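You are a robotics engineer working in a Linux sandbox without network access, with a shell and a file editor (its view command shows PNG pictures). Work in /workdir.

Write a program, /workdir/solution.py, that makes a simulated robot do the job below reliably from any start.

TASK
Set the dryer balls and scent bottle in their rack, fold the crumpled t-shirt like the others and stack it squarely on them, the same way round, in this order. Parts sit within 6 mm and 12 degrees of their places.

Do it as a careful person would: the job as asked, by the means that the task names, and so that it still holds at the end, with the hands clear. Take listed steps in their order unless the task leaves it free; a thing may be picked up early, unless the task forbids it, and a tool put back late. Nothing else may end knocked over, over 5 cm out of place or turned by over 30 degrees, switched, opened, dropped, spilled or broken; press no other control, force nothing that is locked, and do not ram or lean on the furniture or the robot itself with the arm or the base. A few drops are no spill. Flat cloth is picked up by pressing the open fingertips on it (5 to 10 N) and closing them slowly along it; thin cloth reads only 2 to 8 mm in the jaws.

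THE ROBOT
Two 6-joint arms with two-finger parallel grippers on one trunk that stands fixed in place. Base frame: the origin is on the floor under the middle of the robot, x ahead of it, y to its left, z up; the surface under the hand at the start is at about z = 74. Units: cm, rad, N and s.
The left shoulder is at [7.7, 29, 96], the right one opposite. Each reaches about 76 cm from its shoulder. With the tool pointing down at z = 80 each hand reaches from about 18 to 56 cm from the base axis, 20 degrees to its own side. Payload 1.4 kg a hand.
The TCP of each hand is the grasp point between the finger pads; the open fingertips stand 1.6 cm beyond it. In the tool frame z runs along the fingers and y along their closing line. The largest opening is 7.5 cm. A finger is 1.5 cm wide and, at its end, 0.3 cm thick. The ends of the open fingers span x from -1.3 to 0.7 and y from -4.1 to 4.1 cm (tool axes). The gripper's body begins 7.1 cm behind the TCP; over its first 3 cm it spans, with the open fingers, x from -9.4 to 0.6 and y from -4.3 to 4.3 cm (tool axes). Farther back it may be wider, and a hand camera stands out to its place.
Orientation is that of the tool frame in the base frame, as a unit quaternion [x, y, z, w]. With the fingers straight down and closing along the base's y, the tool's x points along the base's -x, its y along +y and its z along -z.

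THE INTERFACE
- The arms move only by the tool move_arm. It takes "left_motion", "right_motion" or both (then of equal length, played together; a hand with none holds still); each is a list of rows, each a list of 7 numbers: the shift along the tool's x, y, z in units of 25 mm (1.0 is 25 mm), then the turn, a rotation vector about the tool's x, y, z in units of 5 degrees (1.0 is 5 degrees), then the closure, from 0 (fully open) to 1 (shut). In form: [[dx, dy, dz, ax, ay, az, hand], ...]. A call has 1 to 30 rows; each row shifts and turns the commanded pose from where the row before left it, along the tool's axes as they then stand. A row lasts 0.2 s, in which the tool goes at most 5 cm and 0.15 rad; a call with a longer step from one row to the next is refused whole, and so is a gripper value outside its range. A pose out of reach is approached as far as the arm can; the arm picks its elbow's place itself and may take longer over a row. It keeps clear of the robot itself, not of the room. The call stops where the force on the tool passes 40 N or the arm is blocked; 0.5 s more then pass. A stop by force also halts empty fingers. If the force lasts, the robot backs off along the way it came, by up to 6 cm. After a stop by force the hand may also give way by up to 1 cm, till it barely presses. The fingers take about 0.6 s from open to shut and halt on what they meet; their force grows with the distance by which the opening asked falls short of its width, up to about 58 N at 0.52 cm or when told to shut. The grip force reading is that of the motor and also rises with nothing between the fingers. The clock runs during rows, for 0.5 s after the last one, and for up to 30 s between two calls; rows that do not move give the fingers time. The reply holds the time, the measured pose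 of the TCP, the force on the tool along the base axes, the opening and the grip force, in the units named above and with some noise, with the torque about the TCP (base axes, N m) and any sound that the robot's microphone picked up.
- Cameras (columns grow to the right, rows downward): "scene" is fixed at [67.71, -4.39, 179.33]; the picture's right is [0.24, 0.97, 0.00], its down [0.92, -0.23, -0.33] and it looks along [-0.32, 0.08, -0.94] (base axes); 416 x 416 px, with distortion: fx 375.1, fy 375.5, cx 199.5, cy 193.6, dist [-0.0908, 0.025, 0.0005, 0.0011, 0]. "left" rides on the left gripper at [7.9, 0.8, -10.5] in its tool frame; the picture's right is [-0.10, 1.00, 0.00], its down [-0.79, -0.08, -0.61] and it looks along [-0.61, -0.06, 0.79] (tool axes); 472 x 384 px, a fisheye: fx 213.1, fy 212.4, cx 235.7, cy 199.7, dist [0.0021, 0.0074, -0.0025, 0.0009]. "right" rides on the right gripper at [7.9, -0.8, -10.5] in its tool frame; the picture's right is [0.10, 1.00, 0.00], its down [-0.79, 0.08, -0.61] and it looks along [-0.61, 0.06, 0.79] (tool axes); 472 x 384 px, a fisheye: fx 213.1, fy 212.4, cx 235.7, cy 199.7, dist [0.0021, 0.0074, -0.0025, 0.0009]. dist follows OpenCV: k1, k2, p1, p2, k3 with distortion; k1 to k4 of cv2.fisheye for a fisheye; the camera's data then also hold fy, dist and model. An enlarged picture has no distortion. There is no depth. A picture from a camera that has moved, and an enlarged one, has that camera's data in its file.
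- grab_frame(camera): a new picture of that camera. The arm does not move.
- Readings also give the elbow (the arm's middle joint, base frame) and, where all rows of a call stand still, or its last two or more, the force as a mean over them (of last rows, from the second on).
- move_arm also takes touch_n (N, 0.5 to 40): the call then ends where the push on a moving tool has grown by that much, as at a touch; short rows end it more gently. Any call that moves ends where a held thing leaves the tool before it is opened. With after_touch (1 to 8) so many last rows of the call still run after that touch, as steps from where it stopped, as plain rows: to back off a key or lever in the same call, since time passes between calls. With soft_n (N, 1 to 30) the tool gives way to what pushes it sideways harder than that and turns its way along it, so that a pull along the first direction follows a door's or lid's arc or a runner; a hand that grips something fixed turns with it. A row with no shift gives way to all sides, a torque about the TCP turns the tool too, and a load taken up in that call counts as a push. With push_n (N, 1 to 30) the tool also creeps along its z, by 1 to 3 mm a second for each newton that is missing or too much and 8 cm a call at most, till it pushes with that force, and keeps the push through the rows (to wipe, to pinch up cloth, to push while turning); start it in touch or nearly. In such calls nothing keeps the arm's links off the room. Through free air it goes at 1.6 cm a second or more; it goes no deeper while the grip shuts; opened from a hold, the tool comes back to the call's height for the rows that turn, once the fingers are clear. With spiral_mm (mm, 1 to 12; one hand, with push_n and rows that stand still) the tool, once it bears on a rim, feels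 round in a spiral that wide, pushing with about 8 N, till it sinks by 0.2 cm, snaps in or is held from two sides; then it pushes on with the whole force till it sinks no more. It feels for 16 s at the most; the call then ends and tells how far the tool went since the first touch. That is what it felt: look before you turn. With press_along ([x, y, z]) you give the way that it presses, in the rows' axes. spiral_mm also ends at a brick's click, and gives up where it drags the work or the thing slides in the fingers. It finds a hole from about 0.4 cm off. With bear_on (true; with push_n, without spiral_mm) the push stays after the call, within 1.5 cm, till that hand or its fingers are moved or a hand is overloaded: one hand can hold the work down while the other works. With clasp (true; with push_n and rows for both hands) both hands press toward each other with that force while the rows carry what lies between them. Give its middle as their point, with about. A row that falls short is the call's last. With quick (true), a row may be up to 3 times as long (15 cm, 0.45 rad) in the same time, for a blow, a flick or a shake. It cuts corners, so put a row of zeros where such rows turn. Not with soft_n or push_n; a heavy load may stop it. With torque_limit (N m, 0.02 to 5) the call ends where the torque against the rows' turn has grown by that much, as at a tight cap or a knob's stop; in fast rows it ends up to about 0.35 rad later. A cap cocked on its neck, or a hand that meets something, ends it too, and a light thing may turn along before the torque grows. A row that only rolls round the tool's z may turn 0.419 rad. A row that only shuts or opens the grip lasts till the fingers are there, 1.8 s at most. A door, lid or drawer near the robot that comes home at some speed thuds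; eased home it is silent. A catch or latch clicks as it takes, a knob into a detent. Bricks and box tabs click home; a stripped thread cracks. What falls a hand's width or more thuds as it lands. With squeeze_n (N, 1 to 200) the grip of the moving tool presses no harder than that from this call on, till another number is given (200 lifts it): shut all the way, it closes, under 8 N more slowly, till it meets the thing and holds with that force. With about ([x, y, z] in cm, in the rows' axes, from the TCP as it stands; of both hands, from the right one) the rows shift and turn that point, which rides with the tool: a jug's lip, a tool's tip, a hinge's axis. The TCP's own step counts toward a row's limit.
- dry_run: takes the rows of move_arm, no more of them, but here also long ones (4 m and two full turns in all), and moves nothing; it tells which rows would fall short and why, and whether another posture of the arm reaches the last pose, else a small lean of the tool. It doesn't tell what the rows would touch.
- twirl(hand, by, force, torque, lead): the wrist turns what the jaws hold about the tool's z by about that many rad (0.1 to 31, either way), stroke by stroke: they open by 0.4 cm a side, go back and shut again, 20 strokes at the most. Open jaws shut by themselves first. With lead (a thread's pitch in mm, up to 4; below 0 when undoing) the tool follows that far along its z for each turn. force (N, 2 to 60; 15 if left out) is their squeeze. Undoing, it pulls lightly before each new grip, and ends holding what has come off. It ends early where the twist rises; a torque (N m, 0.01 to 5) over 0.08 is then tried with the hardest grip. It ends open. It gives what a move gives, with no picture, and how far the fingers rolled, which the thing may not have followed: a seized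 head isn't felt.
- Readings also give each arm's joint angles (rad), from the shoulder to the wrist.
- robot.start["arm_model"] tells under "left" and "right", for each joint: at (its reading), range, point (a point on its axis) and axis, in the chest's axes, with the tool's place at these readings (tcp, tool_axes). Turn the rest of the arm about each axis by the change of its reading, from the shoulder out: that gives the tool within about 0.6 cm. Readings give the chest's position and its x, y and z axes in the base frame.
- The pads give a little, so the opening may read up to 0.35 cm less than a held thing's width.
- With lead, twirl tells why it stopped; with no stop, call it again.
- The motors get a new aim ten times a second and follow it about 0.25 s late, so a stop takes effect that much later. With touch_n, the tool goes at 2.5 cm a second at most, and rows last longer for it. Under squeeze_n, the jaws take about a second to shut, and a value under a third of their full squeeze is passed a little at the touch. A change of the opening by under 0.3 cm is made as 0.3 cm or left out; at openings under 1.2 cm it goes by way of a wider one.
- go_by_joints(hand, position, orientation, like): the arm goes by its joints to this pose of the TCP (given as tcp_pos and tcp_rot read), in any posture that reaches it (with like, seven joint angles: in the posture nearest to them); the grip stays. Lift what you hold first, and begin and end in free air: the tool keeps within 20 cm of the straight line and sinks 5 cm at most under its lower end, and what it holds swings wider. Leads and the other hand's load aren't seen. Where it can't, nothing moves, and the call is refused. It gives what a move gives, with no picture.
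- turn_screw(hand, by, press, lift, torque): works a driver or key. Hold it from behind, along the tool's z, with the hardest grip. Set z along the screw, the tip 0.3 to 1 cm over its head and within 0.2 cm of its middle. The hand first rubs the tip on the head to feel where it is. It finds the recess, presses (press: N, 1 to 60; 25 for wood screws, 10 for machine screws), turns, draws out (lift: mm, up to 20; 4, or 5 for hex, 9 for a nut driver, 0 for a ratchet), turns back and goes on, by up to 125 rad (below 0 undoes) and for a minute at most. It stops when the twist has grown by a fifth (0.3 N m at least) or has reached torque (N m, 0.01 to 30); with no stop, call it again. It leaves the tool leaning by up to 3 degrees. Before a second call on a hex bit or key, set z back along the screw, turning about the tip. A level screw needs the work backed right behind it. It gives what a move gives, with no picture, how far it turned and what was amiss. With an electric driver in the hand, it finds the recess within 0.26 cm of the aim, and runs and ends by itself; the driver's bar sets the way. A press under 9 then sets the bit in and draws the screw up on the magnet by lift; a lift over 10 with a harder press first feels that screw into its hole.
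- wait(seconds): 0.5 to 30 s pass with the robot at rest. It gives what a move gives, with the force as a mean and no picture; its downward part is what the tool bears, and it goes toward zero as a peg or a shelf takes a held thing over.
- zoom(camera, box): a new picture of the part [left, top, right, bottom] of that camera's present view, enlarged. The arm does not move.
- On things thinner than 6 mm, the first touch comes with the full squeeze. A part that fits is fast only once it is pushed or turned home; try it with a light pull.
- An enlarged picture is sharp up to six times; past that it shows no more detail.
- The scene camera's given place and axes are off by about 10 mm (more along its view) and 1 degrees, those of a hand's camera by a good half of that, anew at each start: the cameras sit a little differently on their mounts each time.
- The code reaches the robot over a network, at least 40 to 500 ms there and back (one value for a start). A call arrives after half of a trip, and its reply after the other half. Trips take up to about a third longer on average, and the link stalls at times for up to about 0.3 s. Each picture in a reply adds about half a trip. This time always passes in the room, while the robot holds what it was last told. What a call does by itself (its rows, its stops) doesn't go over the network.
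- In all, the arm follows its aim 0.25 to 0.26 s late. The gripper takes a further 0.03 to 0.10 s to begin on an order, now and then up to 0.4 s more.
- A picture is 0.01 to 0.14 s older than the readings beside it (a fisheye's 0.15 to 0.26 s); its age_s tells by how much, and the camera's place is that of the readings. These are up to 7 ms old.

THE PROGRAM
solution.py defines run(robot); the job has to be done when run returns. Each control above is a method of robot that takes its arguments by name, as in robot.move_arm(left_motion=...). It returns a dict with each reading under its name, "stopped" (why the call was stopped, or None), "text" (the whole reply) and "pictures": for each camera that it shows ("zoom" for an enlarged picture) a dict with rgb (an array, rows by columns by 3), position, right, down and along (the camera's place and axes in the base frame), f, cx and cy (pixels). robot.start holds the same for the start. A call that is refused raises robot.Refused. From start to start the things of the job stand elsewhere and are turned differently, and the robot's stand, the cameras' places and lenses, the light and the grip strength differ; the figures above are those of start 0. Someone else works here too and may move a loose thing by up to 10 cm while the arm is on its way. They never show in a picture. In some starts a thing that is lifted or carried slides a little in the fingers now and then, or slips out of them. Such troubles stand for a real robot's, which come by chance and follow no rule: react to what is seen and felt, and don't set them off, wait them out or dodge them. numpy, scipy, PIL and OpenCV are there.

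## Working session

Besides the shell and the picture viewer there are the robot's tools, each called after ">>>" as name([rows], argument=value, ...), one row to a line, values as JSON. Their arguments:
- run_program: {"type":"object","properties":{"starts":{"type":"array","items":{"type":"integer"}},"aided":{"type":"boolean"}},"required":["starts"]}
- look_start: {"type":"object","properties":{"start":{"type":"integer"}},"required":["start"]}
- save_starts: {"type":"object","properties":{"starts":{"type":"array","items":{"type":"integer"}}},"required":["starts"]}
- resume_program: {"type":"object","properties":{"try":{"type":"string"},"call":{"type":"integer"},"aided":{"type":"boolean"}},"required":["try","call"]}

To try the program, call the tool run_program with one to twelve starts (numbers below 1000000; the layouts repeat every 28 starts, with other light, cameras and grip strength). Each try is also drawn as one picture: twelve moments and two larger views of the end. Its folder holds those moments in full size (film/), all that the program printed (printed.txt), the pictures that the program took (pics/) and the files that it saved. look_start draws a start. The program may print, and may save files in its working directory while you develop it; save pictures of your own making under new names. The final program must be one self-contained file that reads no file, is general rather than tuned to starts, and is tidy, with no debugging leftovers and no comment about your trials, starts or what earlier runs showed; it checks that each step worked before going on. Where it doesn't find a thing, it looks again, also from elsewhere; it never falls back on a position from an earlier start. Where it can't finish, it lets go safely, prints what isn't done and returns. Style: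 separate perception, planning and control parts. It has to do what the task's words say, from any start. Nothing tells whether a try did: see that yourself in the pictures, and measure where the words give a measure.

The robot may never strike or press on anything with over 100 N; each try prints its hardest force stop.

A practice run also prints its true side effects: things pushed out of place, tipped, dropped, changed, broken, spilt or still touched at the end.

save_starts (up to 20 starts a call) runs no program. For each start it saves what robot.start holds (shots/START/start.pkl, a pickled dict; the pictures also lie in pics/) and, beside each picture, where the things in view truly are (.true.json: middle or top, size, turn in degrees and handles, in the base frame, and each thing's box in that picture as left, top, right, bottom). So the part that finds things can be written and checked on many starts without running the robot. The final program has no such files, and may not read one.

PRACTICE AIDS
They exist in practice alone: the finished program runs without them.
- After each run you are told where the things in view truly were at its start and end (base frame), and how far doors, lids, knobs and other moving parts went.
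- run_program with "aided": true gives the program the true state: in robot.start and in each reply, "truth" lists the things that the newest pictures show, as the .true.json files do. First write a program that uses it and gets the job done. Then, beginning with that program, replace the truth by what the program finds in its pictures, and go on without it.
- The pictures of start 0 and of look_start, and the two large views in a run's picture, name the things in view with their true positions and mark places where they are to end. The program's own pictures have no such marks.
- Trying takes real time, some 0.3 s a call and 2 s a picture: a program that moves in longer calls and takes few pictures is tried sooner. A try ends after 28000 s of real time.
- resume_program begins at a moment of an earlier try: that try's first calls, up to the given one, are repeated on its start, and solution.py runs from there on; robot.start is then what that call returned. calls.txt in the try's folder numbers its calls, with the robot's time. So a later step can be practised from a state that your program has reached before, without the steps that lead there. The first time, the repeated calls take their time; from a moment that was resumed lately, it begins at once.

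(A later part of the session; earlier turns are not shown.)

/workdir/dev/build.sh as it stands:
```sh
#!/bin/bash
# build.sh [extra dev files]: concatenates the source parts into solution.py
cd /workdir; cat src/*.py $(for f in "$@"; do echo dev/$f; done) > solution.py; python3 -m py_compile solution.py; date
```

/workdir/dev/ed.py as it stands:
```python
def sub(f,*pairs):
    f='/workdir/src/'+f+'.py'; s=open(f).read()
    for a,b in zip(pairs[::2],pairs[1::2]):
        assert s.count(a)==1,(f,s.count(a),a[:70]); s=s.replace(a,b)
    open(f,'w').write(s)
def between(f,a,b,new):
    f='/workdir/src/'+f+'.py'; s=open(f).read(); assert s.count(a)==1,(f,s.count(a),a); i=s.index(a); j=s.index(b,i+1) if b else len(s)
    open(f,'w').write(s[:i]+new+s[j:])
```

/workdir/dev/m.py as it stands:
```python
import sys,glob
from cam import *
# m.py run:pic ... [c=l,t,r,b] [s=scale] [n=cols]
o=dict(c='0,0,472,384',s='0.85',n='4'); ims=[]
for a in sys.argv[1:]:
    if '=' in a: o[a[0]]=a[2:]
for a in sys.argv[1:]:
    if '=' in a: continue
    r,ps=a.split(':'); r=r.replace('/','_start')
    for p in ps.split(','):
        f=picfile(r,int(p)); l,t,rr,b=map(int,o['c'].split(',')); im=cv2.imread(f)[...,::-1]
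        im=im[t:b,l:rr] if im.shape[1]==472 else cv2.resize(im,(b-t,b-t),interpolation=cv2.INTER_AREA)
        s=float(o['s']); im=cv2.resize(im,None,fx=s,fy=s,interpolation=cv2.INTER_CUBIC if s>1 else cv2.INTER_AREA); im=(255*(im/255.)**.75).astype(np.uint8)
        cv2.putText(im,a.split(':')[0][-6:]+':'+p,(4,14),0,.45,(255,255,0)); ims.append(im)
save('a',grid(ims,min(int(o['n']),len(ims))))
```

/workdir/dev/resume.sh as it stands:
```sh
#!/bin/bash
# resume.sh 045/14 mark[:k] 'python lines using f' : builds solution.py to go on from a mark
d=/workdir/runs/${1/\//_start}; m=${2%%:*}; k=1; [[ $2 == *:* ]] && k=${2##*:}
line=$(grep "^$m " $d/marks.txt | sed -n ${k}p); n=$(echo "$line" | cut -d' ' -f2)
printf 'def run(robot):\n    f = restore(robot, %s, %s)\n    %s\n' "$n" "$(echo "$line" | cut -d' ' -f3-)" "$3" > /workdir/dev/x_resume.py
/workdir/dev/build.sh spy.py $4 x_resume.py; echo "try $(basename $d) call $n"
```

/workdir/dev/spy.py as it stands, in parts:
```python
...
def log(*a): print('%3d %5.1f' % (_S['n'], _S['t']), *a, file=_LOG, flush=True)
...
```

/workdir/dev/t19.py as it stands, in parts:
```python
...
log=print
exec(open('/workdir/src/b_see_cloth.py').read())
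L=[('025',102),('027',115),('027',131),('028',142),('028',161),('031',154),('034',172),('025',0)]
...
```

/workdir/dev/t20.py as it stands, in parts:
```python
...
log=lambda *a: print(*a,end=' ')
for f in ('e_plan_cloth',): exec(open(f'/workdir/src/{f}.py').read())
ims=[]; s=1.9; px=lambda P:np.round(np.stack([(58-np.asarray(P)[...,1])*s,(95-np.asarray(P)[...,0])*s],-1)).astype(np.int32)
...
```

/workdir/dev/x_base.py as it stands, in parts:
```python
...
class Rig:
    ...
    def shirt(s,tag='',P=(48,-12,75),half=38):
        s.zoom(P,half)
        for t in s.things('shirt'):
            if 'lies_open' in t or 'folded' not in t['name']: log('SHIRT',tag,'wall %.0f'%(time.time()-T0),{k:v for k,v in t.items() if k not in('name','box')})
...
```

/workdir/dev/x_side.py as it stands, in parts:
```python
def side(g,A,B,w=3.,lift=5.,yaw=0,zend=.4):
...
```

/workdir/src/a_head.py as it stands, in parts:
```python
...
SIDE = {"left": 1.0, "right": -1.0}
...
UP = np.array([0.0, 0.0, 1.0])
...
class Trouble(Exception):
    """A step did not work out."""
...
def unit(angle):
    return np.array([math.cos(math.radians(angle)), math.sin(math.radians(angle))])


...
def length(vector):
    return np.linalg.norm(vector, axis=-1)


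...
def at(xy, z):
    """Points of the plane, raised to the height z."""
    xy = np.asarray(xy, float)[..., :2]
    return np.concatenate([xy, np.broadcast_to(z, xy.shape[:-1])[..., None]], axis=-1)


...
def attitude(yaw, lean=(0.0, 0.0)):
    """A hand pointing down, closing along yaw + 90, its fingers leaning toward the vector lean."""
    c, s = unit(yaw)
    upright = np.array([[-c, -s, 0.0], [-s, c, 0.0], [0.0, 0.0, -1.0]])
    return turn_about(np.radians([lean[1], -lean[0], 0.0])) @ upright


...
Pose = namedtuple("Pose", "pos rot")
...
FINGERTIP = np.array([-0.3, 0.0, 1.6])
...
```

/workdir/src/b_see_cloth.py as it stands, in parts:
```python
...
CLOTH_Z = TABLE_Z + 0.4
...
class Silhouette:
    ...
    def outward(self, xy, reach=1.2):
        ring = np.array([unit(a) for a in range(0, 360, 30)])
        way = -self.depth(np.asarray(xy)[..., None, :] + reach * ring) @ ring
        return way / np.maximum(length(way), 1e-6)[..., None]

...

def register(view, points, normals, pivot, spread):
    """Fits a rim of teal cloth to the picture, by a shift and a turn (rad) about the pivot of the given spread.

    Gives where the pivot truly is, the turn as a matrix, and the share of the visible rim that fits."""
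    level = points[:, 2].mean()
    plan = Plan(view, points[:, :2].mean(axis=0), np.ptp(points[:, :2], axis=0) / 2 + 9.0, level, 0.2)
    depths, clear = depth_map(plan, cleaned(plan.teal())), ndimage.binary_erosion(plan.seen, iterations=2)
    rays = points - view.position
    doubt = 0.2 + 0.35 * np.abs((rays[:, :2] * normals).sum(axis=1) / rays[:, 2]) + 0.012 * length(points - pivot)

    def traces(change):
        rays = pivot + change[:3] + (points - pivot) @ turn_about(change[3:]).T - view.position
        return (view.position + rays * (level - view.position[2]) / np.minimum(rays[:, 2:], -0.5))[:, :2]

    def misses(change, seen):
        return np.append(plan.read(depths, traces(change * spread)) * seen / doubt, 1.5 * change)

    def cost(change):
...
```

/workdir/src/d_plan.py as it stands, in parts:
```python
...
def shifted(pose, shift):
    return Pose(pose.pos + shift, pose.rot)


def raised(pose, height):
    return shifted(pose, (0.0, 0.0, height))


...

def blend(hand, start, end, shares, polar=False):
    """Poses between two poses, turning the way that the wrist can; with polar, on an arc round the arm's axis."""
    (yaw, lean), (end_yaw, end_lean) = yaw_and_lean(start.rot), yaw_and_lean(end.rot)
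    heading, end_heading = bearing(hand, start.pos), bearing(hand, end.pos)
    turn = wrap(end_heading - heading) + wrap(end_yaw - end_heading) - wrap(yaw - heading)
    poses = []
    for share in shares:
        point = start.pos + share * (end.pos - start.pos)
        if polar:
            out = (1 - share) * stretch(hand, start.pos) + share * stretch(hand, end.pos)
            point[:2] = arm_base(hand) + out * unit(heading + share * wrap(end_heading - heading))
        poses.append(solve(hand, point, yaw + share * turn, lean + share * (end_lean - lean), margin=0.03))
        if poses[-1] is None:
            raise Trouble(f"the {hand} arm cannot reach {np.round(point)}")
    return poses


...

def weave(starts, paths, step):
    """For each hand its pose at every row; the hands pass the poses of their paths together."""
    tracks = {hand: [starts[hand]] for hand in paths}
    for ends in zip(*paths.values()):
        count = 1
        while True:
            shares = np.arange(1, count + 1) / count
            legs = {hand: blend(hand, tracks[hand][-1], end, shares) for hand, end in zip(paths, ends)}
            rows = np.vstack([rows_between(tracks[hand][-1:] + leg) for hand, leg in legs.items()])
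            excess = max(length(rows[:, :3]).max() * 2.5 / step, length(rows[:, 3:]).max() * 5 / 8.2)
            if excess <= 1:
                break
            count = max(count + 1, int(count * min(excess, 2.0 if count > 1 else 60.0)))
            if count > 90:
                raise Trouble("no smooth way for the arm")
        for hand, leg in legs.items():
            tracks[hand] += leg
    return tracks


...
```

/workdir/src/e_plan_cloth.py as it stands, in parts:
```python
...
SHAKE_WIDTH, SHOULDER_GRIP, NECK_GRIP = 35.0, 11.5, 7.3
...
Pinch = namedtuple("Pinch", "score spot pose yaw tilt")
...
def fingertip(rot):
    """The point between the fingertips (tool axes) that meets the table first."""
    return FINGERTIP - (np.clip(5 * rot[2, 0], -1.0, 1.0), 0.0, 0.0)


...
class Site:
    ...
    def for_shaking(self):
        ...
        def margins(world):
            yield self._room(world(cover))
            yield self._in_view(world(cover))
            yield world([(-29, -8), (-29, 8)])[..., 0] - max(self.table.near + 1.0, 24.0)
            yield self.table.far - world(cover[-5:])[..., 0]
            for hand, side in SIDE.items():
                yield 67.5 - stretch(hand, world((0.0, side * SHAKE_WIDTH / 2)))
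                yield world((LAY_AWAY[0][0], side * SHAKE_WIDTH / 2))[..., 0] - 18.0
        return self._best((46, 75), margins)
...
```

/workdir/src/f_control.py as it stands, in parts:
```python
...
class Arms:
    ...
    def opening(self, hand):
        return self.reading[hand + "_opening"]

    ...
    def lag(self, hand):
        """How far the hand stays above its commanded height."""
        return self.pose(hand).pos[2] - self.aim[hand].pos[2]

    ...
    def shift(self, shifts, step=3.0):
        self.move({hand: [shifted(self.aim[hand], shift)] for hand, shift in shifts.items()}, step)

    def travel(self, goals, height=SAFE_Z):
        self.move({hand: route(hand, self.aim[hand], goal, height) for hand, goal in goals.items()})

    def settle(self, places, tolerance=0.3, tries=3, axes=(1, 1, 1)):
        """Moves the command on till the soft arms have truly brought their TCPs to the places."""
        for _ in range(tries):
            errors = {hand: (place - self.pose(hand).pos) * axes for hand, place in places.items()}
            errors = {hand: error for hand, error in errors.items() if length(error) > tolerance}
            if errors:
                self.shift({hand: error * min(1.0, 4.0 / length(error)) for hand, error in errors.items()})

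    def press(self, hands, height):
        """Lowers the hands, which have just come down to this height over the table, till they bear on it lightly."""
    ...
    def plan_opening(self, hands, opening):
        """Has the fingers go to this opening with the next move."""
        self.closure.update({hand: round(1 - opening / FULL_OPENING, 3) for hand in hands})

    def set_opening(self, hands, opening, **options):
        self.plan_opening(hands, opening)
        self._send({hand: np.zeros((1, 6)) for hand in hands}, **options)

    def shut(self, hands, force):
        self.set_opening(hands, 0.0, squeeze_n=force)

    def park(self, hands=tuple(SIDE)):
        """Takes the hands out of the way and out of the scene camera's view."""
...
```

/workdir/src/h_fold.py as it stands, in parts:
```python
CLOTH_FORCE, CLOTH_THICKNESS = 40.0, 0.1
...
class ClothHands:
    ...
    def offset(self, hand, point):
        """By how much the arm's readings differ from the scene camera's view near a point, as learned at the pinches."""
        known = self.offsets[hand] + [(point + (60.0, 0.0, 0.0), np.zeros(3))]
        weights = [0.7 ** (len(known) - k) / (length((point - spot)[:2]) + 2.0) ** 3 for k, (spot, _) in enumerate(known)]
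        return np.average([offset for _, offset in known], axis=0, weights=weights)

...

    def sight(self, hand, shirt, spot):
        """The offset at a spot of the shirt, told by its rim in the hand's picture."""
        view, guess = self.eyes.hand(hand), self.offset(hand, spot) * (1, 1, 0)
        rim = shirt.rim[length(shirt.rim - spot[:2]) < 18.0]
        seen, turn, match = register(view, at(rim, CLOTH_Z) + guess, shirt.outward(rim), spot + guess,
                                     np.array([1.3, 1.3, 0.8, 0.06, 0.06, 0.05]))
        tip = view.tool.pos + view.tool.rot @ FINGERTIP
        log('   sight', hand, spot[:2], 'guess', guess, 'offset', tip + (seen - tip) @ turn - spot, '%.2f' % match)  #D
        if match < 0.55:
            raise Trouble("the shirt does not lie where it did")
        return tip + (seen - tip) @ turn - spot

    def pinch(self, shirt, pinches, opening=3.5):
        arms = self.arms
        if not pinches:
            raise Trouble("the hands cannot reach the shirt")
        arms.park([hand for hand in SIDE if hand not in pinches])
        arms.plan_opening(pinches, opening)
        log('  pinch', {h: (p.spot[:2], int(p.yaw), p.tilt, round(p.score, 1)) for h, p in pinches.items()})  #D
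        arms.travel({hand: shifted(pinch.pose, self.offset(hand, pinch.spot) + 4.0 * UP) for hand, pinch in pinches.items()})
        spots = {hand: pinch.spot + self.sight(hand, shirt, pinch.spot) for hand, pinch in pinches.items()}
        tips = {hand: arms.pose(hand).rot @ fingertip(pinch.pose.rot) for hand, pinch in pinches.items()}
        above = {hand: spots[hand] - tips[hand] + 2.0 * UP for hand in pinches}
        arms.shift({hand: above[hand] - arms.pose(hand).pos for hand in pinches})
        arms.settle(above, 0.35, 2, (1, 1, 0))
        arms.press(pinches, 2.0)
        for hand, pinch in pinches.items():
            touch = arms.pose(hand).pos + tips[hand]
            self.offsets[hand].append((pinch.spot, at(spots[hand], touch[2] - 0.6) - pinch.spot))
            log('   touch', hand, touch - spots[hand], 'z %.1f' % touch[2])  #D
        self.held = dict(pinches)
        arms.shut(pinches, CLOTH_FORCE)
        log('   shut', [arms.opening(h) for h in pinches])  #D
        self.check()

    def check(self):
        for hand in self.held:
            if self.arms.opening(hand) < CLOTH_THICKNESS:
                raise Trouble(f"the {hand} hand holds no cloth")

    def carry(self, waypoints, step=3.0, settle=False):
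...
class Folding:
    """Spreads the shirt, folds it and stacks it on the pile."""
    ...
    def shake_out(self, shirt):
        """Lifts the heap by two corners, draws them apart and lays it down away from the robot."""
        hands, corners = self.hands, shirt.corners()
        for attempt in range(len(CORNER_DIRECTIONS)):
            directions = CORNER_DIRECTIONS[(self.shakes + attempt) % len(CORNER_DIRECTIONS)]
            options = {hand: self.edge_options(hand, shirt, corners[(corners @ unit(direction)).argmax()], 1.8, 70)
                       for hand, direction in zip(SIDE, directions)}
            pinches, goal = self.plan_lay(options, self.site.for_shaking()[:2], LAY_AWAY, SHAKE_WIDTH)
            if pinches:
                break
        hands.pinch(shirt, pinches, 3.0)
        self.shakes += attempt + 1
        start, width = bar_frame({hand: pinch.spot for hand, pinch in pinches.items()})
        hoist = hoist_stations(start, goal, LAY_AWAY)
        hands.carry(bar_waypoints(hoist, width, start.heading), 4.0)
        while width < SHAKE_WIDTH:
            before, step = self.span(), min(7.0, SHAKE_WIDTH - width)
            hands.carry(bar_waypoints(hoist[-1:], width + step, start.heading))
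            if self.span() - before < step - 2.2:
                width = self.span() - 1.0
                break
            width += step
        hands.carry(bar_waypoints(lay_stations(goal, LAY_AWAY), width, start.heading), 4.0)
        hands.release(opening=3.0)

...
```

```bash
cd /workdir/dev && cat > e2.py <<'EOF'
from ed import *
sub('d_plan','def blend(hand, start, end, shares, polar=False):','def blend(hand, start, end, shares, polar=False, margin=0.03):',
 'lean + share * (end_lean - lean), margin=0.03))','lean + share * (end_lean - lean), margin=margin))',
 'def weave(starts, paths, step):','def weave(starts, paths, step, margin=0.03):',
 'blend(hand, tracks[hand][-1], end, shares) for','blend(hand, tracks[hand][-1], end, shares, margin=margin) for',
 '''            if count > 90:
''','''            if count > 90 and margin > -0.02:
                return weave(starts, paths, step, margin - 0.03)
            if count > 90:
''')
sub('e_plan_cloth','side * SHAKE_WIDTH / 2))[..., 0] - 18.0','side * SHAKE_WIDTH / 2))[..., 0] - 25.0')
sub('b_see_cloth','def register(view, points, normals, pivot, spread):','def register(view, points, normals, pivot, spread, bulk=0.0):',
'''    Gives where the pivot truly is, the turn as a matrix, and the share of the visible rim that fits."""''',
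'''    Cloth that stands up by bulk may hide the rim on its far side. Gives where the pivot truly is, the turn
    as a matrix, and the share of the visible rim that fits."""''',
'''    doubt = 0.2 + 0.35 * np.abs((rays[:, :2] * normals).sum(axis=1) / rays[:, 2]) + 0.012 * length(points - pivot)
''','''    slopes = (rays[:, :2] * normals).sum(axis=1) / -rays[:, 2]
    doubt = 0.2 + 0.35 * np.abs(slopes) + bulk * np.maximum(slopes, 0.0) + 0.012 * length(points - pivot)
''')
between('h_fold','    def sight(','    def check(','''    def sight(self, hand, shirt, spot):
        """Where a spot of the shirt lies in the arm's readings, told by the shirt's rim in the picture from above."""
        view, guess = self.eyes.hand(hand), self.offset(hand, spot) * (1, 1, 0)
        rim = shirt.rim[length(shirt.rim - spot[:2]) < 18.0]
        seen, turn, match = register(view, at(rim, CLOTH_Z) + guess, shirt.outward(rim), spot + guess,
                                     np.array([1.3, 1.3, 0.8, 0.06, 0.06, 0.05]), 0.5)
        tip = view.tool.pos + view.tool.rot @ FINGERTIP
        log('   sight', hand, spot[:2], 'guess', guess, 'offset', tip + (seen - tip) @ turn - spot, '%.2f' % match)  #D
        if match < 0.55:
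            raise Trouble("the shirt does not lie where it did")
        return tip + (seen - tip) @ turn

    def miss(self, hand, shirt, pinch):
        """The way along the table from the fingertips, which bear on it, to the spot that they are to pinch."""
        view = self.eyes.hand(hand)
        tip = view.tool.pos + view.tool.rot @ fingertip(pinch.pose.rot)
        distances = length(shirt.rim - pinch.spot[:2])
        rim = shirt.rim[distances < distances.min() + 5.0]
        seen, _, match = register(view, tip + at(rim - pinch.spot[:2], 0.3), shirt.outward(rim), tip,
                                  np.array([0.9, 0.9, 0.15, 0.04, 0.04, 0.05]), 1.0)
        log('   miss', hand, seen - tip, '%.2f' % match, 'z %.1f' % tip[2])  #D
        return (seen - tip) * (1, 1, 0) * (match > 0.5)

    def touch(self, pinches, spots):
        """Brings the fingertips down on the spots, which are given in the arms' readings."""
        arms = self.arms
        above = {hand: spots[hand] - arms.pose(hand).rot @ fingertip(pinches[hand].pose.rot) + 2.0 * UP for hand in spots}
        arms.shift({hand: above[hand] - arms.pose(hand).pos for hand in spots})
        arms.settle(above, 0.35, 2, (1, 1, 0))
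        arms.press(spots, 2.0)

    def tip(self, hand, pinch):
        pose = self.arms.pose(hand)
        return pose.pos + pose.rot @ fingertip(pinch.pose.rot)

    def pinch(self, shirt, pinches, opening=3.5):
        arms = self.arms
        if not pinches:
            raise Trouble("the hands cannot reach the shirt")
        arms.park([hand for hand in SIDE if hand not in pinches])
        arms.plan_opening(pinches, opening)
        log('  pinch', {h: (p.spot[:2], int(p.yaw), p.tilt, round(float(p.score), 1)) for h, p in pinches.items()})  #D
        arms.travel({hand: shifted(pinch.pose, self.offset(hand, pinch.spot) + 4.0 * UP) for hand, pinch in pinches.items()})
        spots = {hand: self.sight(hand, shirt, pinch.spot) for hand, pinch in pinches.items()}
        for last_try in (False, False, True):
            self.touch(pinches, spots)
            misses = {hand: self.miss(hand, shirt, pinches[hand]) for hand in spots}
            touched = {hand: self.tip(hand, pinches[hand]) for hand in spots}
            for hand in spots:
                self.offsets[hand].append((pinches[hand].spot, touched[hand] + misses[hand] - 0.6 * UP - pinches[hand].spot))
            spots = {hand: touched[hand] + misses[hand] + spots[hand] * (1, 1, 0) - touched[hand] * (1, 1, 0) * 1.0
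                     for hand in spots if length(misses[hand]) > 0.65}
            if not spots or last_try:
                break
            arms.shift({hand: 4.5 * UP for hand in spots})
        self.held = dict(pinches)
        arms.shut(pinches, CLOTH_FORCE)
        log('   shut', [arms.opening(h) for h in pinches])  #D
        self.check()

''')
sub('h_fold','''            spots = {hand: touched[hand] + misses[hand] + spots[hand] * (1, 1, 0) - touched[hand] * (1, 1, 0) * 1.0
                     for hand in spots if length(misses[hand]) > 0.65}
''','''            spots = {hand: at(spots[hand] + miss, touched[hand][2]) for hand, miss in misses.items() if length(miss) > 0.65}
''','.argmax()], 1.8, 70)','.argmax()], 1.4, 70)')
EOF
python3 e2.py; grep -n "def press" -A12 ../src/f_control.py | head -3; cat > x_two.py <<'EOF'
_spread = Folding.spread
EOF
cd ..; dev/build.sh spy.py
```

```text
85:    def press(self, hands, height):
86-        """Lowers the hands, which have just come down to this height over the table, till they bear on it lightly."""
87-        free = {hand: self.lag(hand) for hand in hands}
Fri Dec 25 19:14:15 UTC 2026
```

```bash
cd /workdir && dev/resume.sh 045/0 spread 'f.spread(); f.fold_sides(); f.fold_in_half(); f.stack()'; sed -i 's/for _ in range(5):\n            mark/X/' src/h_fold.py
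```

```text
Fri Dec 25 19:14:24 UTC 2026
try 045_start0 call 148
```

>>> resume_program(try="045_start0", call=148, aided=true)

```text
start 0: the program crashed; ended at 358 s after 87 calls; force stops 0; side effects: none; picture: runs/046_start0/film.png
truly, at the start (base frame, cm): wooden ball rack middle [43.7, 32.5, 74.9], turned 52.0 degrees; wool dryer ball middle [33.1, 14.4, 76.6], turned 109.0 degrees; wool dryer ball middle [34.1, -15.7, 76.6], turned -49.0 degrees; wool dryer ball middle [44.7, 9.2, 76.6], turned 97.0 degrees; wool dryer ball middle [67.0, 13.1, 76.6], turned 160.0 degrees; wool dryer ball middle [34.4, 4.3, 76.6], turned -27.0 degrees; wool dryer ball middle [32.4, -31.6, 76.6], turned 64.0 degrees; scent bottle middle [36.9, -5.1, 77.2], turned -6.0 degrees; teal t-shirt middle [52.2, -14.0, 76.2], its own corners (two of the hem, then the upper outer ends) [[47.1, -16.4, 74.3], [52.6, -13.4, 74.2], [55.4, -20.2, 74.1], [47.8, -2.5, 74.1]], the middle of its top edge [56.7, -10.5, 74.2], 22% lying open
truly, at the end (base frame, cm): wooden ball rack middle [43.7, 32.5, 74.9], turned 52.0 degrees; wool dryer ball middle [52.4, 29.8, 77.5], turned 121.0 degrees; wool dryer ball middle [43.3, 28.7, 77.5], turned -21.0 degrees; wool dryer ball middle [47.4, 33.9, 77.5], turned 85.0 degrees; wool dryer ball middle [38.2, 32.7, 77.5], turned 118.0 degrees; wool dryer ball middle [48.3, 24.7, 77.5], turned 78.0 degrees; wool dryer ball middle [42.1, 37.9, 77.5], turned 168.0 degrees; scent bottle middle [35.9, 38.7, 77.7], turned 61.0 degrees; teal t-shirt middle [61.4, -12.3, 75.2], its own corners (two of the hem, then the upper outer ends) [[65.6, 1.3, 76.3], [66.8, -26.9, 75.9], [55.9, -34.6, 74.9], [61.7, 8.4, 75.2]],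 the middle of its top edge [62.7, -16.6, 76.3], 41% lying open; folded teal t-shirt middle [56.2, -53.7, 77.1], turned -91.0 degrees; folded teal t-shirt middle [56.0, -53.5, 75.0], turned -93.0 degrees
Spreading the shirt: the left hand holds no cloth.
Spreading the shirt: the arm fell short of a pose.
Traceback (most recent call last):
  File "solution.py", line 2182, in run
    f.spread(); f.fold_sides(); f.fold_in_half(); f.stack()
    ~~~~~~~~^^
  File "solution.py", line 1980, in spread
    raise Trouble("the shirt could not be spread out")
<run_path>.Trouble: the shirt could not be spread out
```

```bash
cd /workdir; cut -c1-200 runs/046_start0/log.txt | grep -vE "carried|site"; cd dev; python3 m.py "046/0:$(grep -E ' shirt \[| miss ' ../runs/046_start0/log.txt | awk '{print $1}' | head -12 | paste -sd,)" n=4 s=0.8
```

```text
154 217.9 shirt [ 50.8 -13.7] area 320 collar [56.5 -6.6] 228 0.50 False TRUE c [ 52.2 -14.   76.2] open 0.22 neck [ 56.7 -10.5  74.2] top 80.5 wall 131
155 217.9   pinch {'left': (array([46.8, -3.5]), 15, 24, 0.6), 'right': (array([ 41.8, -15.7]), -88, -31, 0.5)}
157 227.5    sight left [46.8 -3.5] guess [0. 0. 0.] offset [0.1 0.2 0.3] 0.91
158 227.5    sight right [ 41.8 -15.7] guess [0. 0. 0.] offset [-0.1  0.2  0.8] 1.00
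161 232.2    press {'left': '0.7 lag 1.7 F 4', 'right': '0.4 lag 0.8 F 4'}
162 232.2    miss left [-0.3 -0.1 -0. ] 1.00 z 74.2
163 232.2    miss right [ 0.4  0.1 -0. ] 0.88 z 73.7
164 239.3    shut [0.0, 0.26]
164 239.3 PRINT Spreading the shirt: the left hand holds no cloth.
169 246.5 shirt [ 50.8 -13.6] area 324 collar [56.7 -6.7] 227 0.47 False TRUE c [ 52.1 -14.   76.1] open 0.22 neck [ 56.8 -10.7  74.2] top 80.5 wall 205
170 246.5   pinch {'left': (array([47. , -3.2]), -3, 24, 0.4), 'right': (array([43. , -9.2]), 269, -38, 0.4)}
172 253.1    sight left [47.  -3.2] guess [ 0.1 -0.3 -0. ] offset [ 0.2  0.  -0.2] 0.93
173 253.1    sight right [43.  -9.2] guess [ 0.3  0.5 -0. ] offset [0.2 0.4 0.5] 0.96
175 256.7    press {'left': '0.7 lag 2.1 F 6', 'right': '0.5 lag 1.2 F 4'}
176 256.7    miss left [-0.4  0.4  0. ] 0.93 z 74.1
177 256.7    miss right [ 0.1 -0.  -0. ] 0.87 z 74.3
178 260.4    shut [0.19, 0.19]
179 262.3    !! SHORT {'right hand out of reach, approached as far as the arm can': 'row 6 (row 6: the arm would meet the other arm; short by 0.4 cm and 0.017 rad)'} {'left': array([46.1, -2.1, 87. ])
179 262.3 PRINT Spreading the shirt: the arm fell short of a pose.
186 271.3 shirt [ 48.  -12.9] area 367 collar [52.4 -4.9] 237 0.52 False TRUE c [ 49.1 -13.5  75.8] open 0.25 neck [53.8 -9.6 74.5] top 80.1 wall 274
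187 271.3   pinch {'left': (array([46.3, -2.5]), -4, 12, 0.8), 'right': (array([ 45.5, -22. ]), -29, 0, 1.0)}
189 277.7    sight left [46.3 -2.5] guess [ 0.1 -0.2 -0. ] offset [0.3 0.3 0.4] 0.97
190 277.7    sight right [ 45.5 -22. ] guess [ 0.4  0.5 -0. ] offset [0.5 0.4 1. ] 0.94
194 283.1    press {'left': '0.1 lag 1.4 F 3', 'right': '0.5 lag 1.2 F 4'}
195 283.1    miss left [ 0.   0.4 -0. ] 1.00 z 74.4
196 283.1    miss right [-0.2 -0.  -0. ] 1.00 z 74.4
197 287.2    shut [0.31, 0.22]
205 303.6 shirt [59.  -6.6] area 665 collar [70.2 -2.5] 191 0.38 False TRUE c [59.2 -4.7 75.1] open 0.44 neck [49.8 -4.4 74.2] top 79.0 wall 376
206 303.6   pinch {'left': (array([50.5, 12.1]), 56, 0, 0.9), 'right': (array([ 59.3, -26.6]), -20, 24, 0.7)}
208 309.3    sight left [50.5 12.1] guess [ 0.5  0.1 -0. ] offset [-0.1 -0.2  0.2] 0.86
209 309.3    sight right [ 59.3 -26.6] guess [ 0.4  0.4 -0. ] offset [1.  0.4 0.7] 1.00
211 313.1    press {'left': '0.8 lag 1.8 F 5', 'right': '1.0 lag 1.9 F 4'}
212 313.1    miss left [-0.1 -0.4 -0. ] 1.00 z 74.1
213 313.1    miss right [-0.4 -0.2 -0. ] 0.93 z 74.4
214 316.9    shut [0.24, 0.24]
221 332.3 shirt [59.3 -9.1] area 636 collar [47.7 -9.7] 1 0.31 False TRUE c [59.9 -8.7 75. ] open 0.42 neck [ 49.3 -10.1  74.8] top 78.7 wall 466
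222 332.3   pinch {'left': (array([62.6, 11.4]), -43, 31, 0.6), 'right': (array([ 51.7, -19.7]), -68, 0, 0.9)}
224 338.7    sight left [62.6 11.4] guess [ 0.  -0.3 -0. ] offset [ 0.2 -0.3 -0.1] 0.93
225 338.7    sight right [ 51.7 -19.7] guess [ 0.6  0.4 -0. ] offset [0.7 0.5 0.3] 1.00
227 342.3    press {'left': '0.9 lag 2.6 F 3', 'right': '0.8 lag 1.5 F 5'}
228 342.3    miss left [-0.4  0.2 -0. ] 1.00 z 74.0
229 342.3    miss right [0.  0.1 0. ] 1.00 z 74.2
230 346.1    shut [0.29, 0.38]
```

View /workdir/view/a.png

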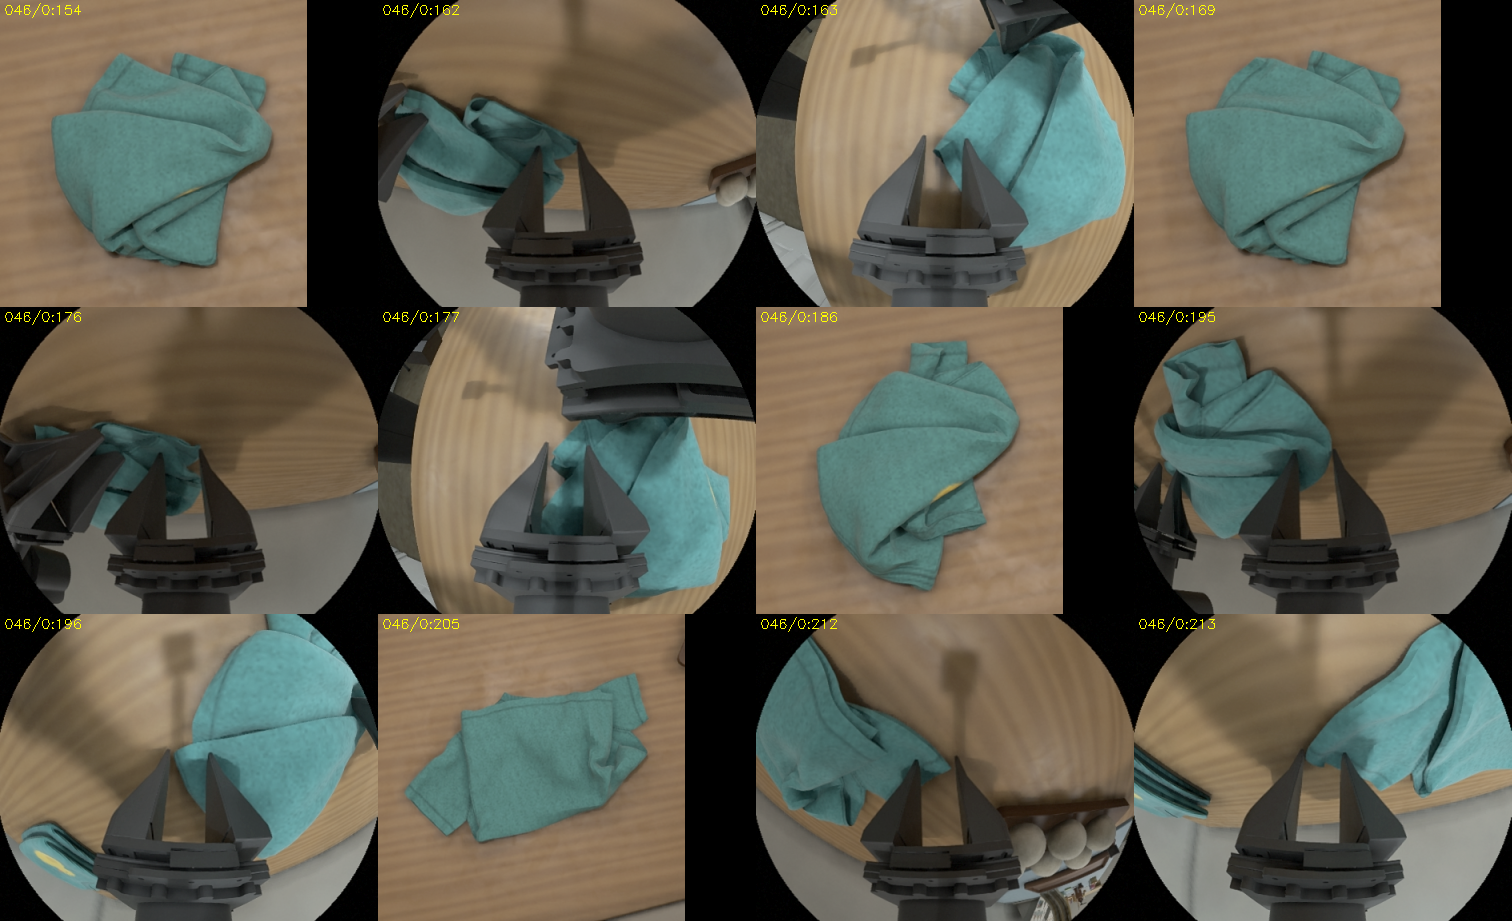

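```bash
cd /workdir && cat > dev/x_press.py <<'EOF'
def probe(f, hand, spot, yaw, tilt, opening=3.0):
    arms=f.arms; rot=attitude(yaw,tilt*unit(yaw)); spot=at(np.array(spot),74.); P=Pinch(0,spot,Pose(spot-rot@fingertip(rot),rot),yaw,tilt)
    arms.plan_opening([hand],opening); arms.travel({hand:raised(P.pose,4)})
    for depth in (0.5,1.2,1.9,2.6):
        above=P.pose.pos+2*UP
        arms.shift({hand:above-arms.pose(hand).pos}); arms.settle({hand:above},.35,2,(1,1,0))
        free=arms.lag(hand); log('free lag %.2f'%free,arms.reading[hand+'_ft_force'],f.hands.tip(hand,P))
        for d in [1.2]+[.5]*int((depth+.8)/.5+.5):
            arms.shift({hand:-d*UP}); log('   lag %.2f'%arms.lag(hand),arms.reading[hand+'_ft_force'],'%.2f %.2f %.2f'%tuple(f.hands.tip(hand,P)))
        f.eyes.hand(hand)
        arms.shut([hand],40.); log('SHUT',depth,arms.opening(hand),'lag %.2f'%arms.lag(hand),arms.reading[hand+'_ft_force'],'%.2f %.2f %.2f'%tuple(f.hands.tip(hand,P)))
        f.eyes.hand(hand)
        got=arms.opening(hand)>.1
        arms.set_opening([hand],opening); arms.shift({hand:(4+depth)*UP})
        if got: break
    arms.park()
EOF
dev/resume.sh 045/0 spread "probe(f,'left',(46.9,-3.4),15,24); probe(f,'right',(62,-11),0,31); probe(f,'right',(45.5,-22),-29,0)" x_press.py
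```

```text
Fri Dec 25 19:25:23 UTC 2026
try 045_start0 call 148
```

>>> resume_program(try="045_start0", call=148, aided=true)

```text
start 0: the program ran to its end; ended at 346 s after 106 calls; force stops 0; side effects: none; picture: runs/047_start0/film.png
truly, at the start (base frame, cm): wooden ball rack middle [43.7, 32.5, 74.9], turned 52.0 degrees; wool dryer ball middle [33.1, 14.4, 76.6], turned 109.0 degrees; wool dryer ball middle [34.1, -15.7, 76.6], turned -49.0 degrees; wool dryer ball middle [44.7, 9.2, 76.6], turned 97.0 degrees; wool dryer ball middle [67.0, 13.1, 76.6], turned 160.0 degrees; wool dryer ball middle [34.4, 4.3, 76.6], turned -27.0 degrees; wool dryer ball middle [32.4, -31.6, 76.6], turned 64.0 degrees; scent bottle middle [36.9, -5.1, 77.2], turned -6.0 degrees; teal t-shirt middle [52.2, -14.0, 76.2], its own corners (two of the hem, then the upper outer ends) [[47.1, -16.4, 74.3], [52.6, -13.4, 74.2], [55.4, -20.2, 74.1], [47.8, -2.5, 74.1]], the middle of its top edge [56.7, -10.5, 74.2], 22% lying open
truly, at the end (base frame, cm): wooden ball rack middle [43.7, 32.5, 74.9], turned 52.0 degrees; wool dryer ball middle [52.4, 29.8, 77.5], turned 121.0 degrees; wool dryer ball middle [43.3, 28.7, 77.5], turned -21.0 degrees; wool dryer ball middle [47.4, 33.9, 77.5], turned 85.0 degrees; wool dryer ball middle [38.2, 32.7, 77.5], turned 118.0 degrees; wool dryer ball middle [48.3, 24.7, 77.5], turned 78.0 degrees; wool dryer ball middle [42.1, 37.9, 77.5], turned 168.0 degrees; scent bottle middle [35.9, 38.7, 77.7], turned 61.0 degrees; teal t-shirt middle [52.6, -14.3, 76.0], its own corners (two of the hem, then the upper outer ends) [[47.3, -16.1, 74.2], [53.2, -13.6, 74.2], [55.9, -20.6, 74.1], [48.0, -3.2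, 74.6]], the middle of its top edge [57.3, -10.6, 74.4], 22% lying open; wooden tray middle [45.0, 73.0, 75.1], turned -90.0 degrees; folded teal t-shirt middle [56.2, -53.7, 77.1], turned -91.0 degrees; folded teal t-shirt middle [56.0, -53.5, 75.0], turned -93.0 degrees
```

```bash
cd /workdir; cut -c1-200 runs/047_start0/log.txt
```

```text
153 224.2 free lag 0.60 [0.2, -1.3, 1.1] [46.9 -3.4 75.9]
154 225.1    lag 0.78 [1.1, -2.0, 1.9] 46.91 -3.53 74.83
155 225.9    lag 0.93 [-0.6, 0.7, 1.1] 47.04 -3.63 74.48
156 226.8    lag 1.27 [2.7, -2.9, 2.5] 47.07 -3.67 74.32
157 227.6    lag 1.66 [-3.4, 3.5, 4.2] 47.11 -3.69 74.21
159 234.0 SHUT 0.5 0.0 lag 1.72 [-3.6, 3.3, 3.7] 47.60 -4.12 74.28
165 239.4 free lag 0.20 [-4.8, 6.3, -0.1] [47.2 -3.7 77.9]
166 240.3    lag 0.86 [0.2, 0.3, 1.8] 47.36 -3.95 77.34
167 241.2    lag 0.81 [0.9, -1.1, 1.0] 47.37 -3.94 76.79
168 242.1    lag 0.83 [-1.4, 0.8, 1.1] 47.29 -3.86 76.31
169 242.9    lag 0.82 [0.3, -0.4, 1.2] 47.34 -3.85 75.80
170 243.8    lag 0.78 [0.0, -0.4, 1.6] 47.34 -3.87 75.26
172 246.2 SHUT 1.2 0.0 lag 0.71 [1.5, -1.1, 0.7] 47.41 -3.75 75.19
178 251.6 free lag 0.89 [-6.5, 6.6, 0.0] [47.5 -4.  78. ]
179 252.4    lag 0.86 [-1.5, 1.0, 1.7] 47.45 -3.95 76.81
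180 253.3    lag 1.02 [0.0, -0.2, 1.3] 47.42 -3.98 76.47
181 254.1    lag 0.84 [0.0, 0.0, 2.2] 47.40 -3.96 75.79
182 255.0    lag 0.81 [0.1, -0.8, 1.5] 47.45 -3.98 75.26
183 255.9    lag 0.87 [0.4, -0.2, 0.9] 47.42 -3.95 74.82
184 256.7    lag 1.03 [-1.1, 1.2, 2.9] 47.49 -4.07 74.48
186 259.6 SHUT 1.9 0.17 lag 0.85 [0.9, -0.9, 2.0] 47.60 -4.24 74.30
192 276.5 free lag 1.03 [5.8, 1.9, 0.6] [ 61.9 -11.   75.8]
193 277.4    lag 1.39 [2.5, 1.5, 1.6] 61.98 -10.87 74.93
194 278.2    lag 1.84 [-2.5, -0.7, 3.9] 62.16 -10.90 74.88
195 279.1    lag 2.27 [-3.3, -0.6, 5.0] 62.40 -10.86 74.82
196 280.0    lag 2.71 [-4.5, -1.9, 6.4] 62.59 -10.79 74.76
198 282.8 SHUT 0.5 0.24 lag 2.65 [-5.0, -1.4, 5.4] 62.98 -10.86 74.70
204 295.3 free lag 0.63 [1.1, 0.3, 1.3] [ 45.3 -22.   75.9]
205 296.2    lag 0.72 [0.7, -0.7, 2.2] 45.35 -22.02 74.78
206 297.1    lag 0.67 [1.2, 0.3, 1.9] 45.42 -22.05 74.23
207 297.9    lag 0.92 [1.1, -0.1, 2.5] 45.42 -21.98 73.98
208 298.8    lag 1.35 [-1.5, 0.1, 5.9] 45.44 -21.99 73.91
210 301.1 SHUT 0.5 0.0 lag 1.22 [3.5, -0.1, 5.0] 45.38 -22.12 73.78
216 306.5 free lag -0.28 [-3.3, -0.1, -0.1] [ 45.3 -22.1  76.7]
217 307.4    lag 0.61 [-4.5, -0.7, 2.1] 45.85 -22.02 76.36
218 308.2    lag 0.59 [0.2, 0.7, 2.0] 45.95 -22.02 75.84
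219 309.1    lag 0.57 [2.2, -0.2, 0.6] 45.95 -22.06 75.32
220 310.1    lag 0.62 [-1.7, -0.9, 2.5] 46.03 -22.02 74.87
221 311.0    lag 0.59 [0.6, 0.5, 1.1] 45.97 -22.06 74.34
223 313.7 SHUT 1.2 0.0 lag 0.59 [0.6, 0.6, 1.3] 45.95 -22.08 74.34
228 318.3 free lag -0.32 [3.1, 0.7, -0.5] [ 45.3 -22.1  76.6]
229 319.1    lag 0.43 [-1.9, 0.3, 1.4] 45.67 -22.05 76.19
230 320.0    lag 0.51 [-0.5, -0.1, 1.9] 45.57 -22.06 75.77
231 320.8    lag 0.50 [0.3, -0.1, 1.2] 45.56 -22.05 75.26
232 321.7    lag 0.49 [0.5, 0.9, 0.6] 45.51 -22.08 74.75
233 322.6    lag 0.49 [-0.5, -1.0, 1.7] 45.48 -22.10 74.25
234 323.4    lag 0.58 [-1.2, -1.3, 2.7] 45.50 -22.03 73.84
236 325.8 SHUT 1.9 0.0 lag 0.56 [-0.6, -1.1, 3.1] 45.49 -22.10 73.82
240 329.5 free lag 0.31 [-5.6, 0.8, 1.5] [ 45.6 -21.9  77.1]
241 330.4    lag 0.41 [-1.8, 0.6, 2.6] 45.92 -22.00 76.04
242 331.2    lag 0.42 [-1.8, 0.7, 1.1] 46.02 -21.99 75.55
243 332.1    lag 0.49 [-0.8, -0.4, 2.7] 46.14 -21.97 75.12
244 333.0    lag 0.40 [-1.1, -0.3, 1.8] 46.10 -21.98 74.53
245 333.8    lag 0.56 [-0.5, 0.1, 1.6] 46.21 -21.95 74.19
246 334.7    lag 0.93 [1.0, 0.8, 4.0] 46.25 -21.94 74.06
247 335.6    lag 1.37 [-3.0, 0.4, 5.9] 46.25 -21.97 74.00
248 336.4    lag 1.84 [-2.8, -0.5, 7.7] 46.24 -21.95 73.97
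250 338.8 SHUT 2.6 0.0 lag 1.74 [-2.4, 0.3, 6.4] 46.58 -21.51 73.87
```

```bash
cd /workdir/dev; python3 m.py "047/0:158,160,185,187,197,199,209,211,249,251" c=140,90,330,240 s=1.9 n=4
```

```text
(no output)
```

View /workdir/view/a.png

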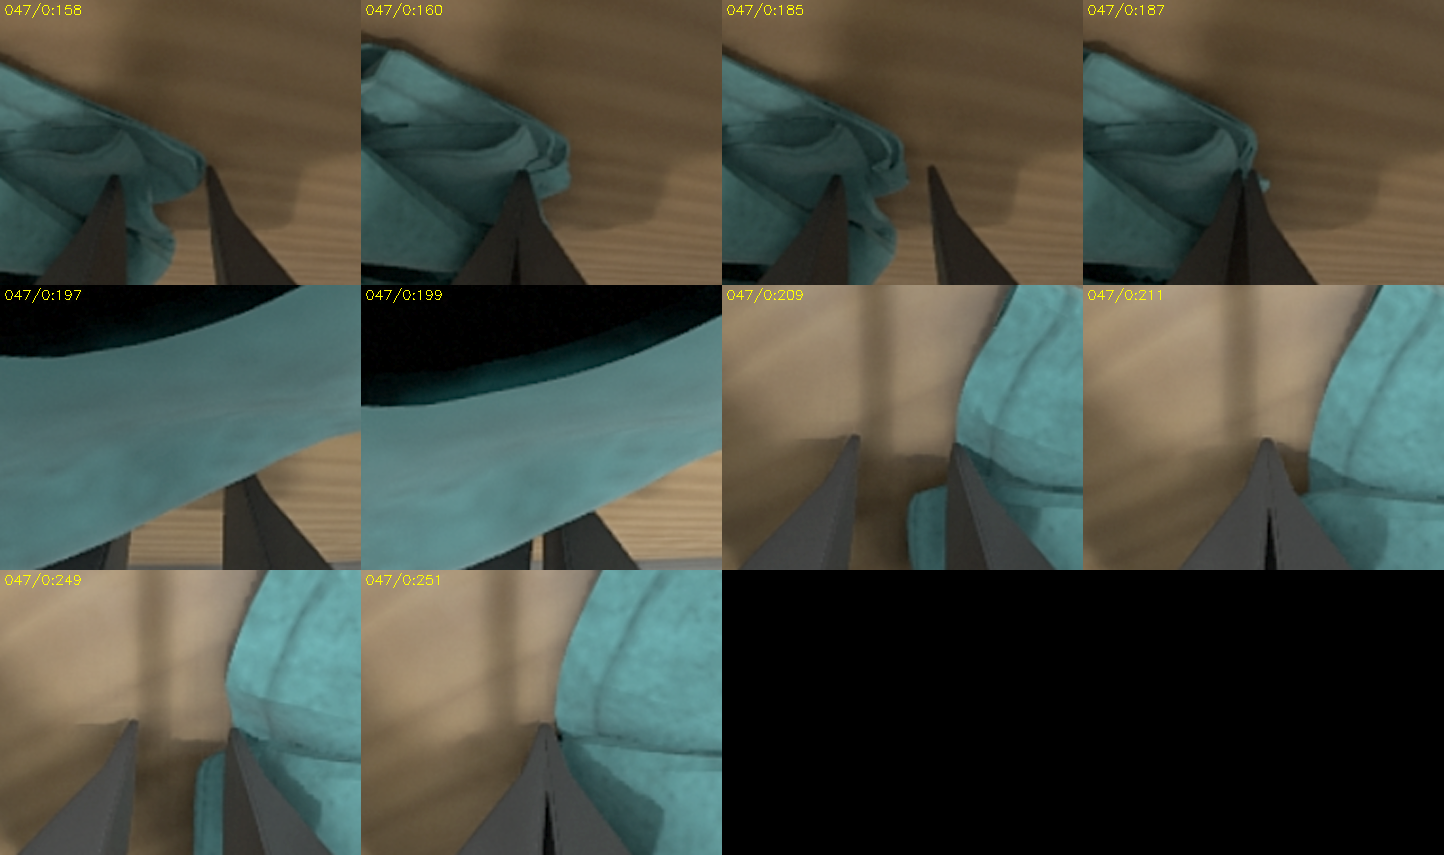

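```bash
cd /workdir/dev; grep -E "carried|site" ../runs/046_start0/log.txt | cut -c1-170; python3 m.py "046/0:205,221,237" n=3 s=0.9; ls ../runs/046_start0/film
```

```text
154 217.9    site [65.5 -7.5  5. ] [ 7.8 27.  11.2 16.9  6.2  4.1  6.3  7.2]
169 246.5    site [65.5 -7.5  5. ] [ 7.8 27.  11.2 16.9  6.2  4.1  6.3  7.2]
186 271.3    site [65.5 -7.5  5. ] [ 7.8 27.  11.2 16.9  6.2  4.1  6.3  7.2]
198 290.9    carried {'left': (array([ 0.5, -0.1, -0.4]), 0.31), 'right': (array([ 0.4, -0. ,  0.2]), 0.22)}
199 292.0    carried {'left': (array([ 0.1, -1.7,  0.1]), 0.31), 'right': (array([-0. ,  1.7,  0.4]), 0.22)}
200 295.9    carried {'left': (array([-0.7, -1. ,  0.3]), 0.31), 'right': (array([-0.3,  0.8, -0.4]), 0.22)}
205 303.6    site [65.5 -7.5  5. ] [ 7.8 27.  11.2 16.9  6.2  4.1  6.3  7.2]
215 321.0    carried {'left': (array([0.2, 0.2, 0.3]), 0.24), 'right': (array([0.5, 0. , 0.1]), 0.24)}
216 325.1    carried {'left': (array([-0.3, -0.2,  0.5]), 0.22), 'right': (array([-0.2, -0.5,  0.6]), 0.24)}
221 332.3    site [65.5 -7.5  5. ] [ 7.8 27.  11.2 16.9  6.2  4.1  6.3  7.2]
231 350.6    carried {'left': (array([ 0.2, -0.1, -0. ]), 0.26), 'right': (array([ 0.3, -0.1,  0.1]), 0.38)}
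232 351.5    carried {'left': (array([-0.1, -0.4,  0. ]), 0.26), 'right': (array([ 0.1,  0.1, -0. ]), 0.38)}
233 355.4    carried {'left': (array([-0.6, -0.6,  0.3]), 0.26), 'right': (array([-0.5, -0.2,  0.1]), 0.36)}
00_0s.png
01_24s.png
02_48s.png
03_76s.png
04_99s.png
05_128s.png
06_166s.png
07_209s.png
08_218s.png
09_260s.png
10_304s.png
11_358s.png
```

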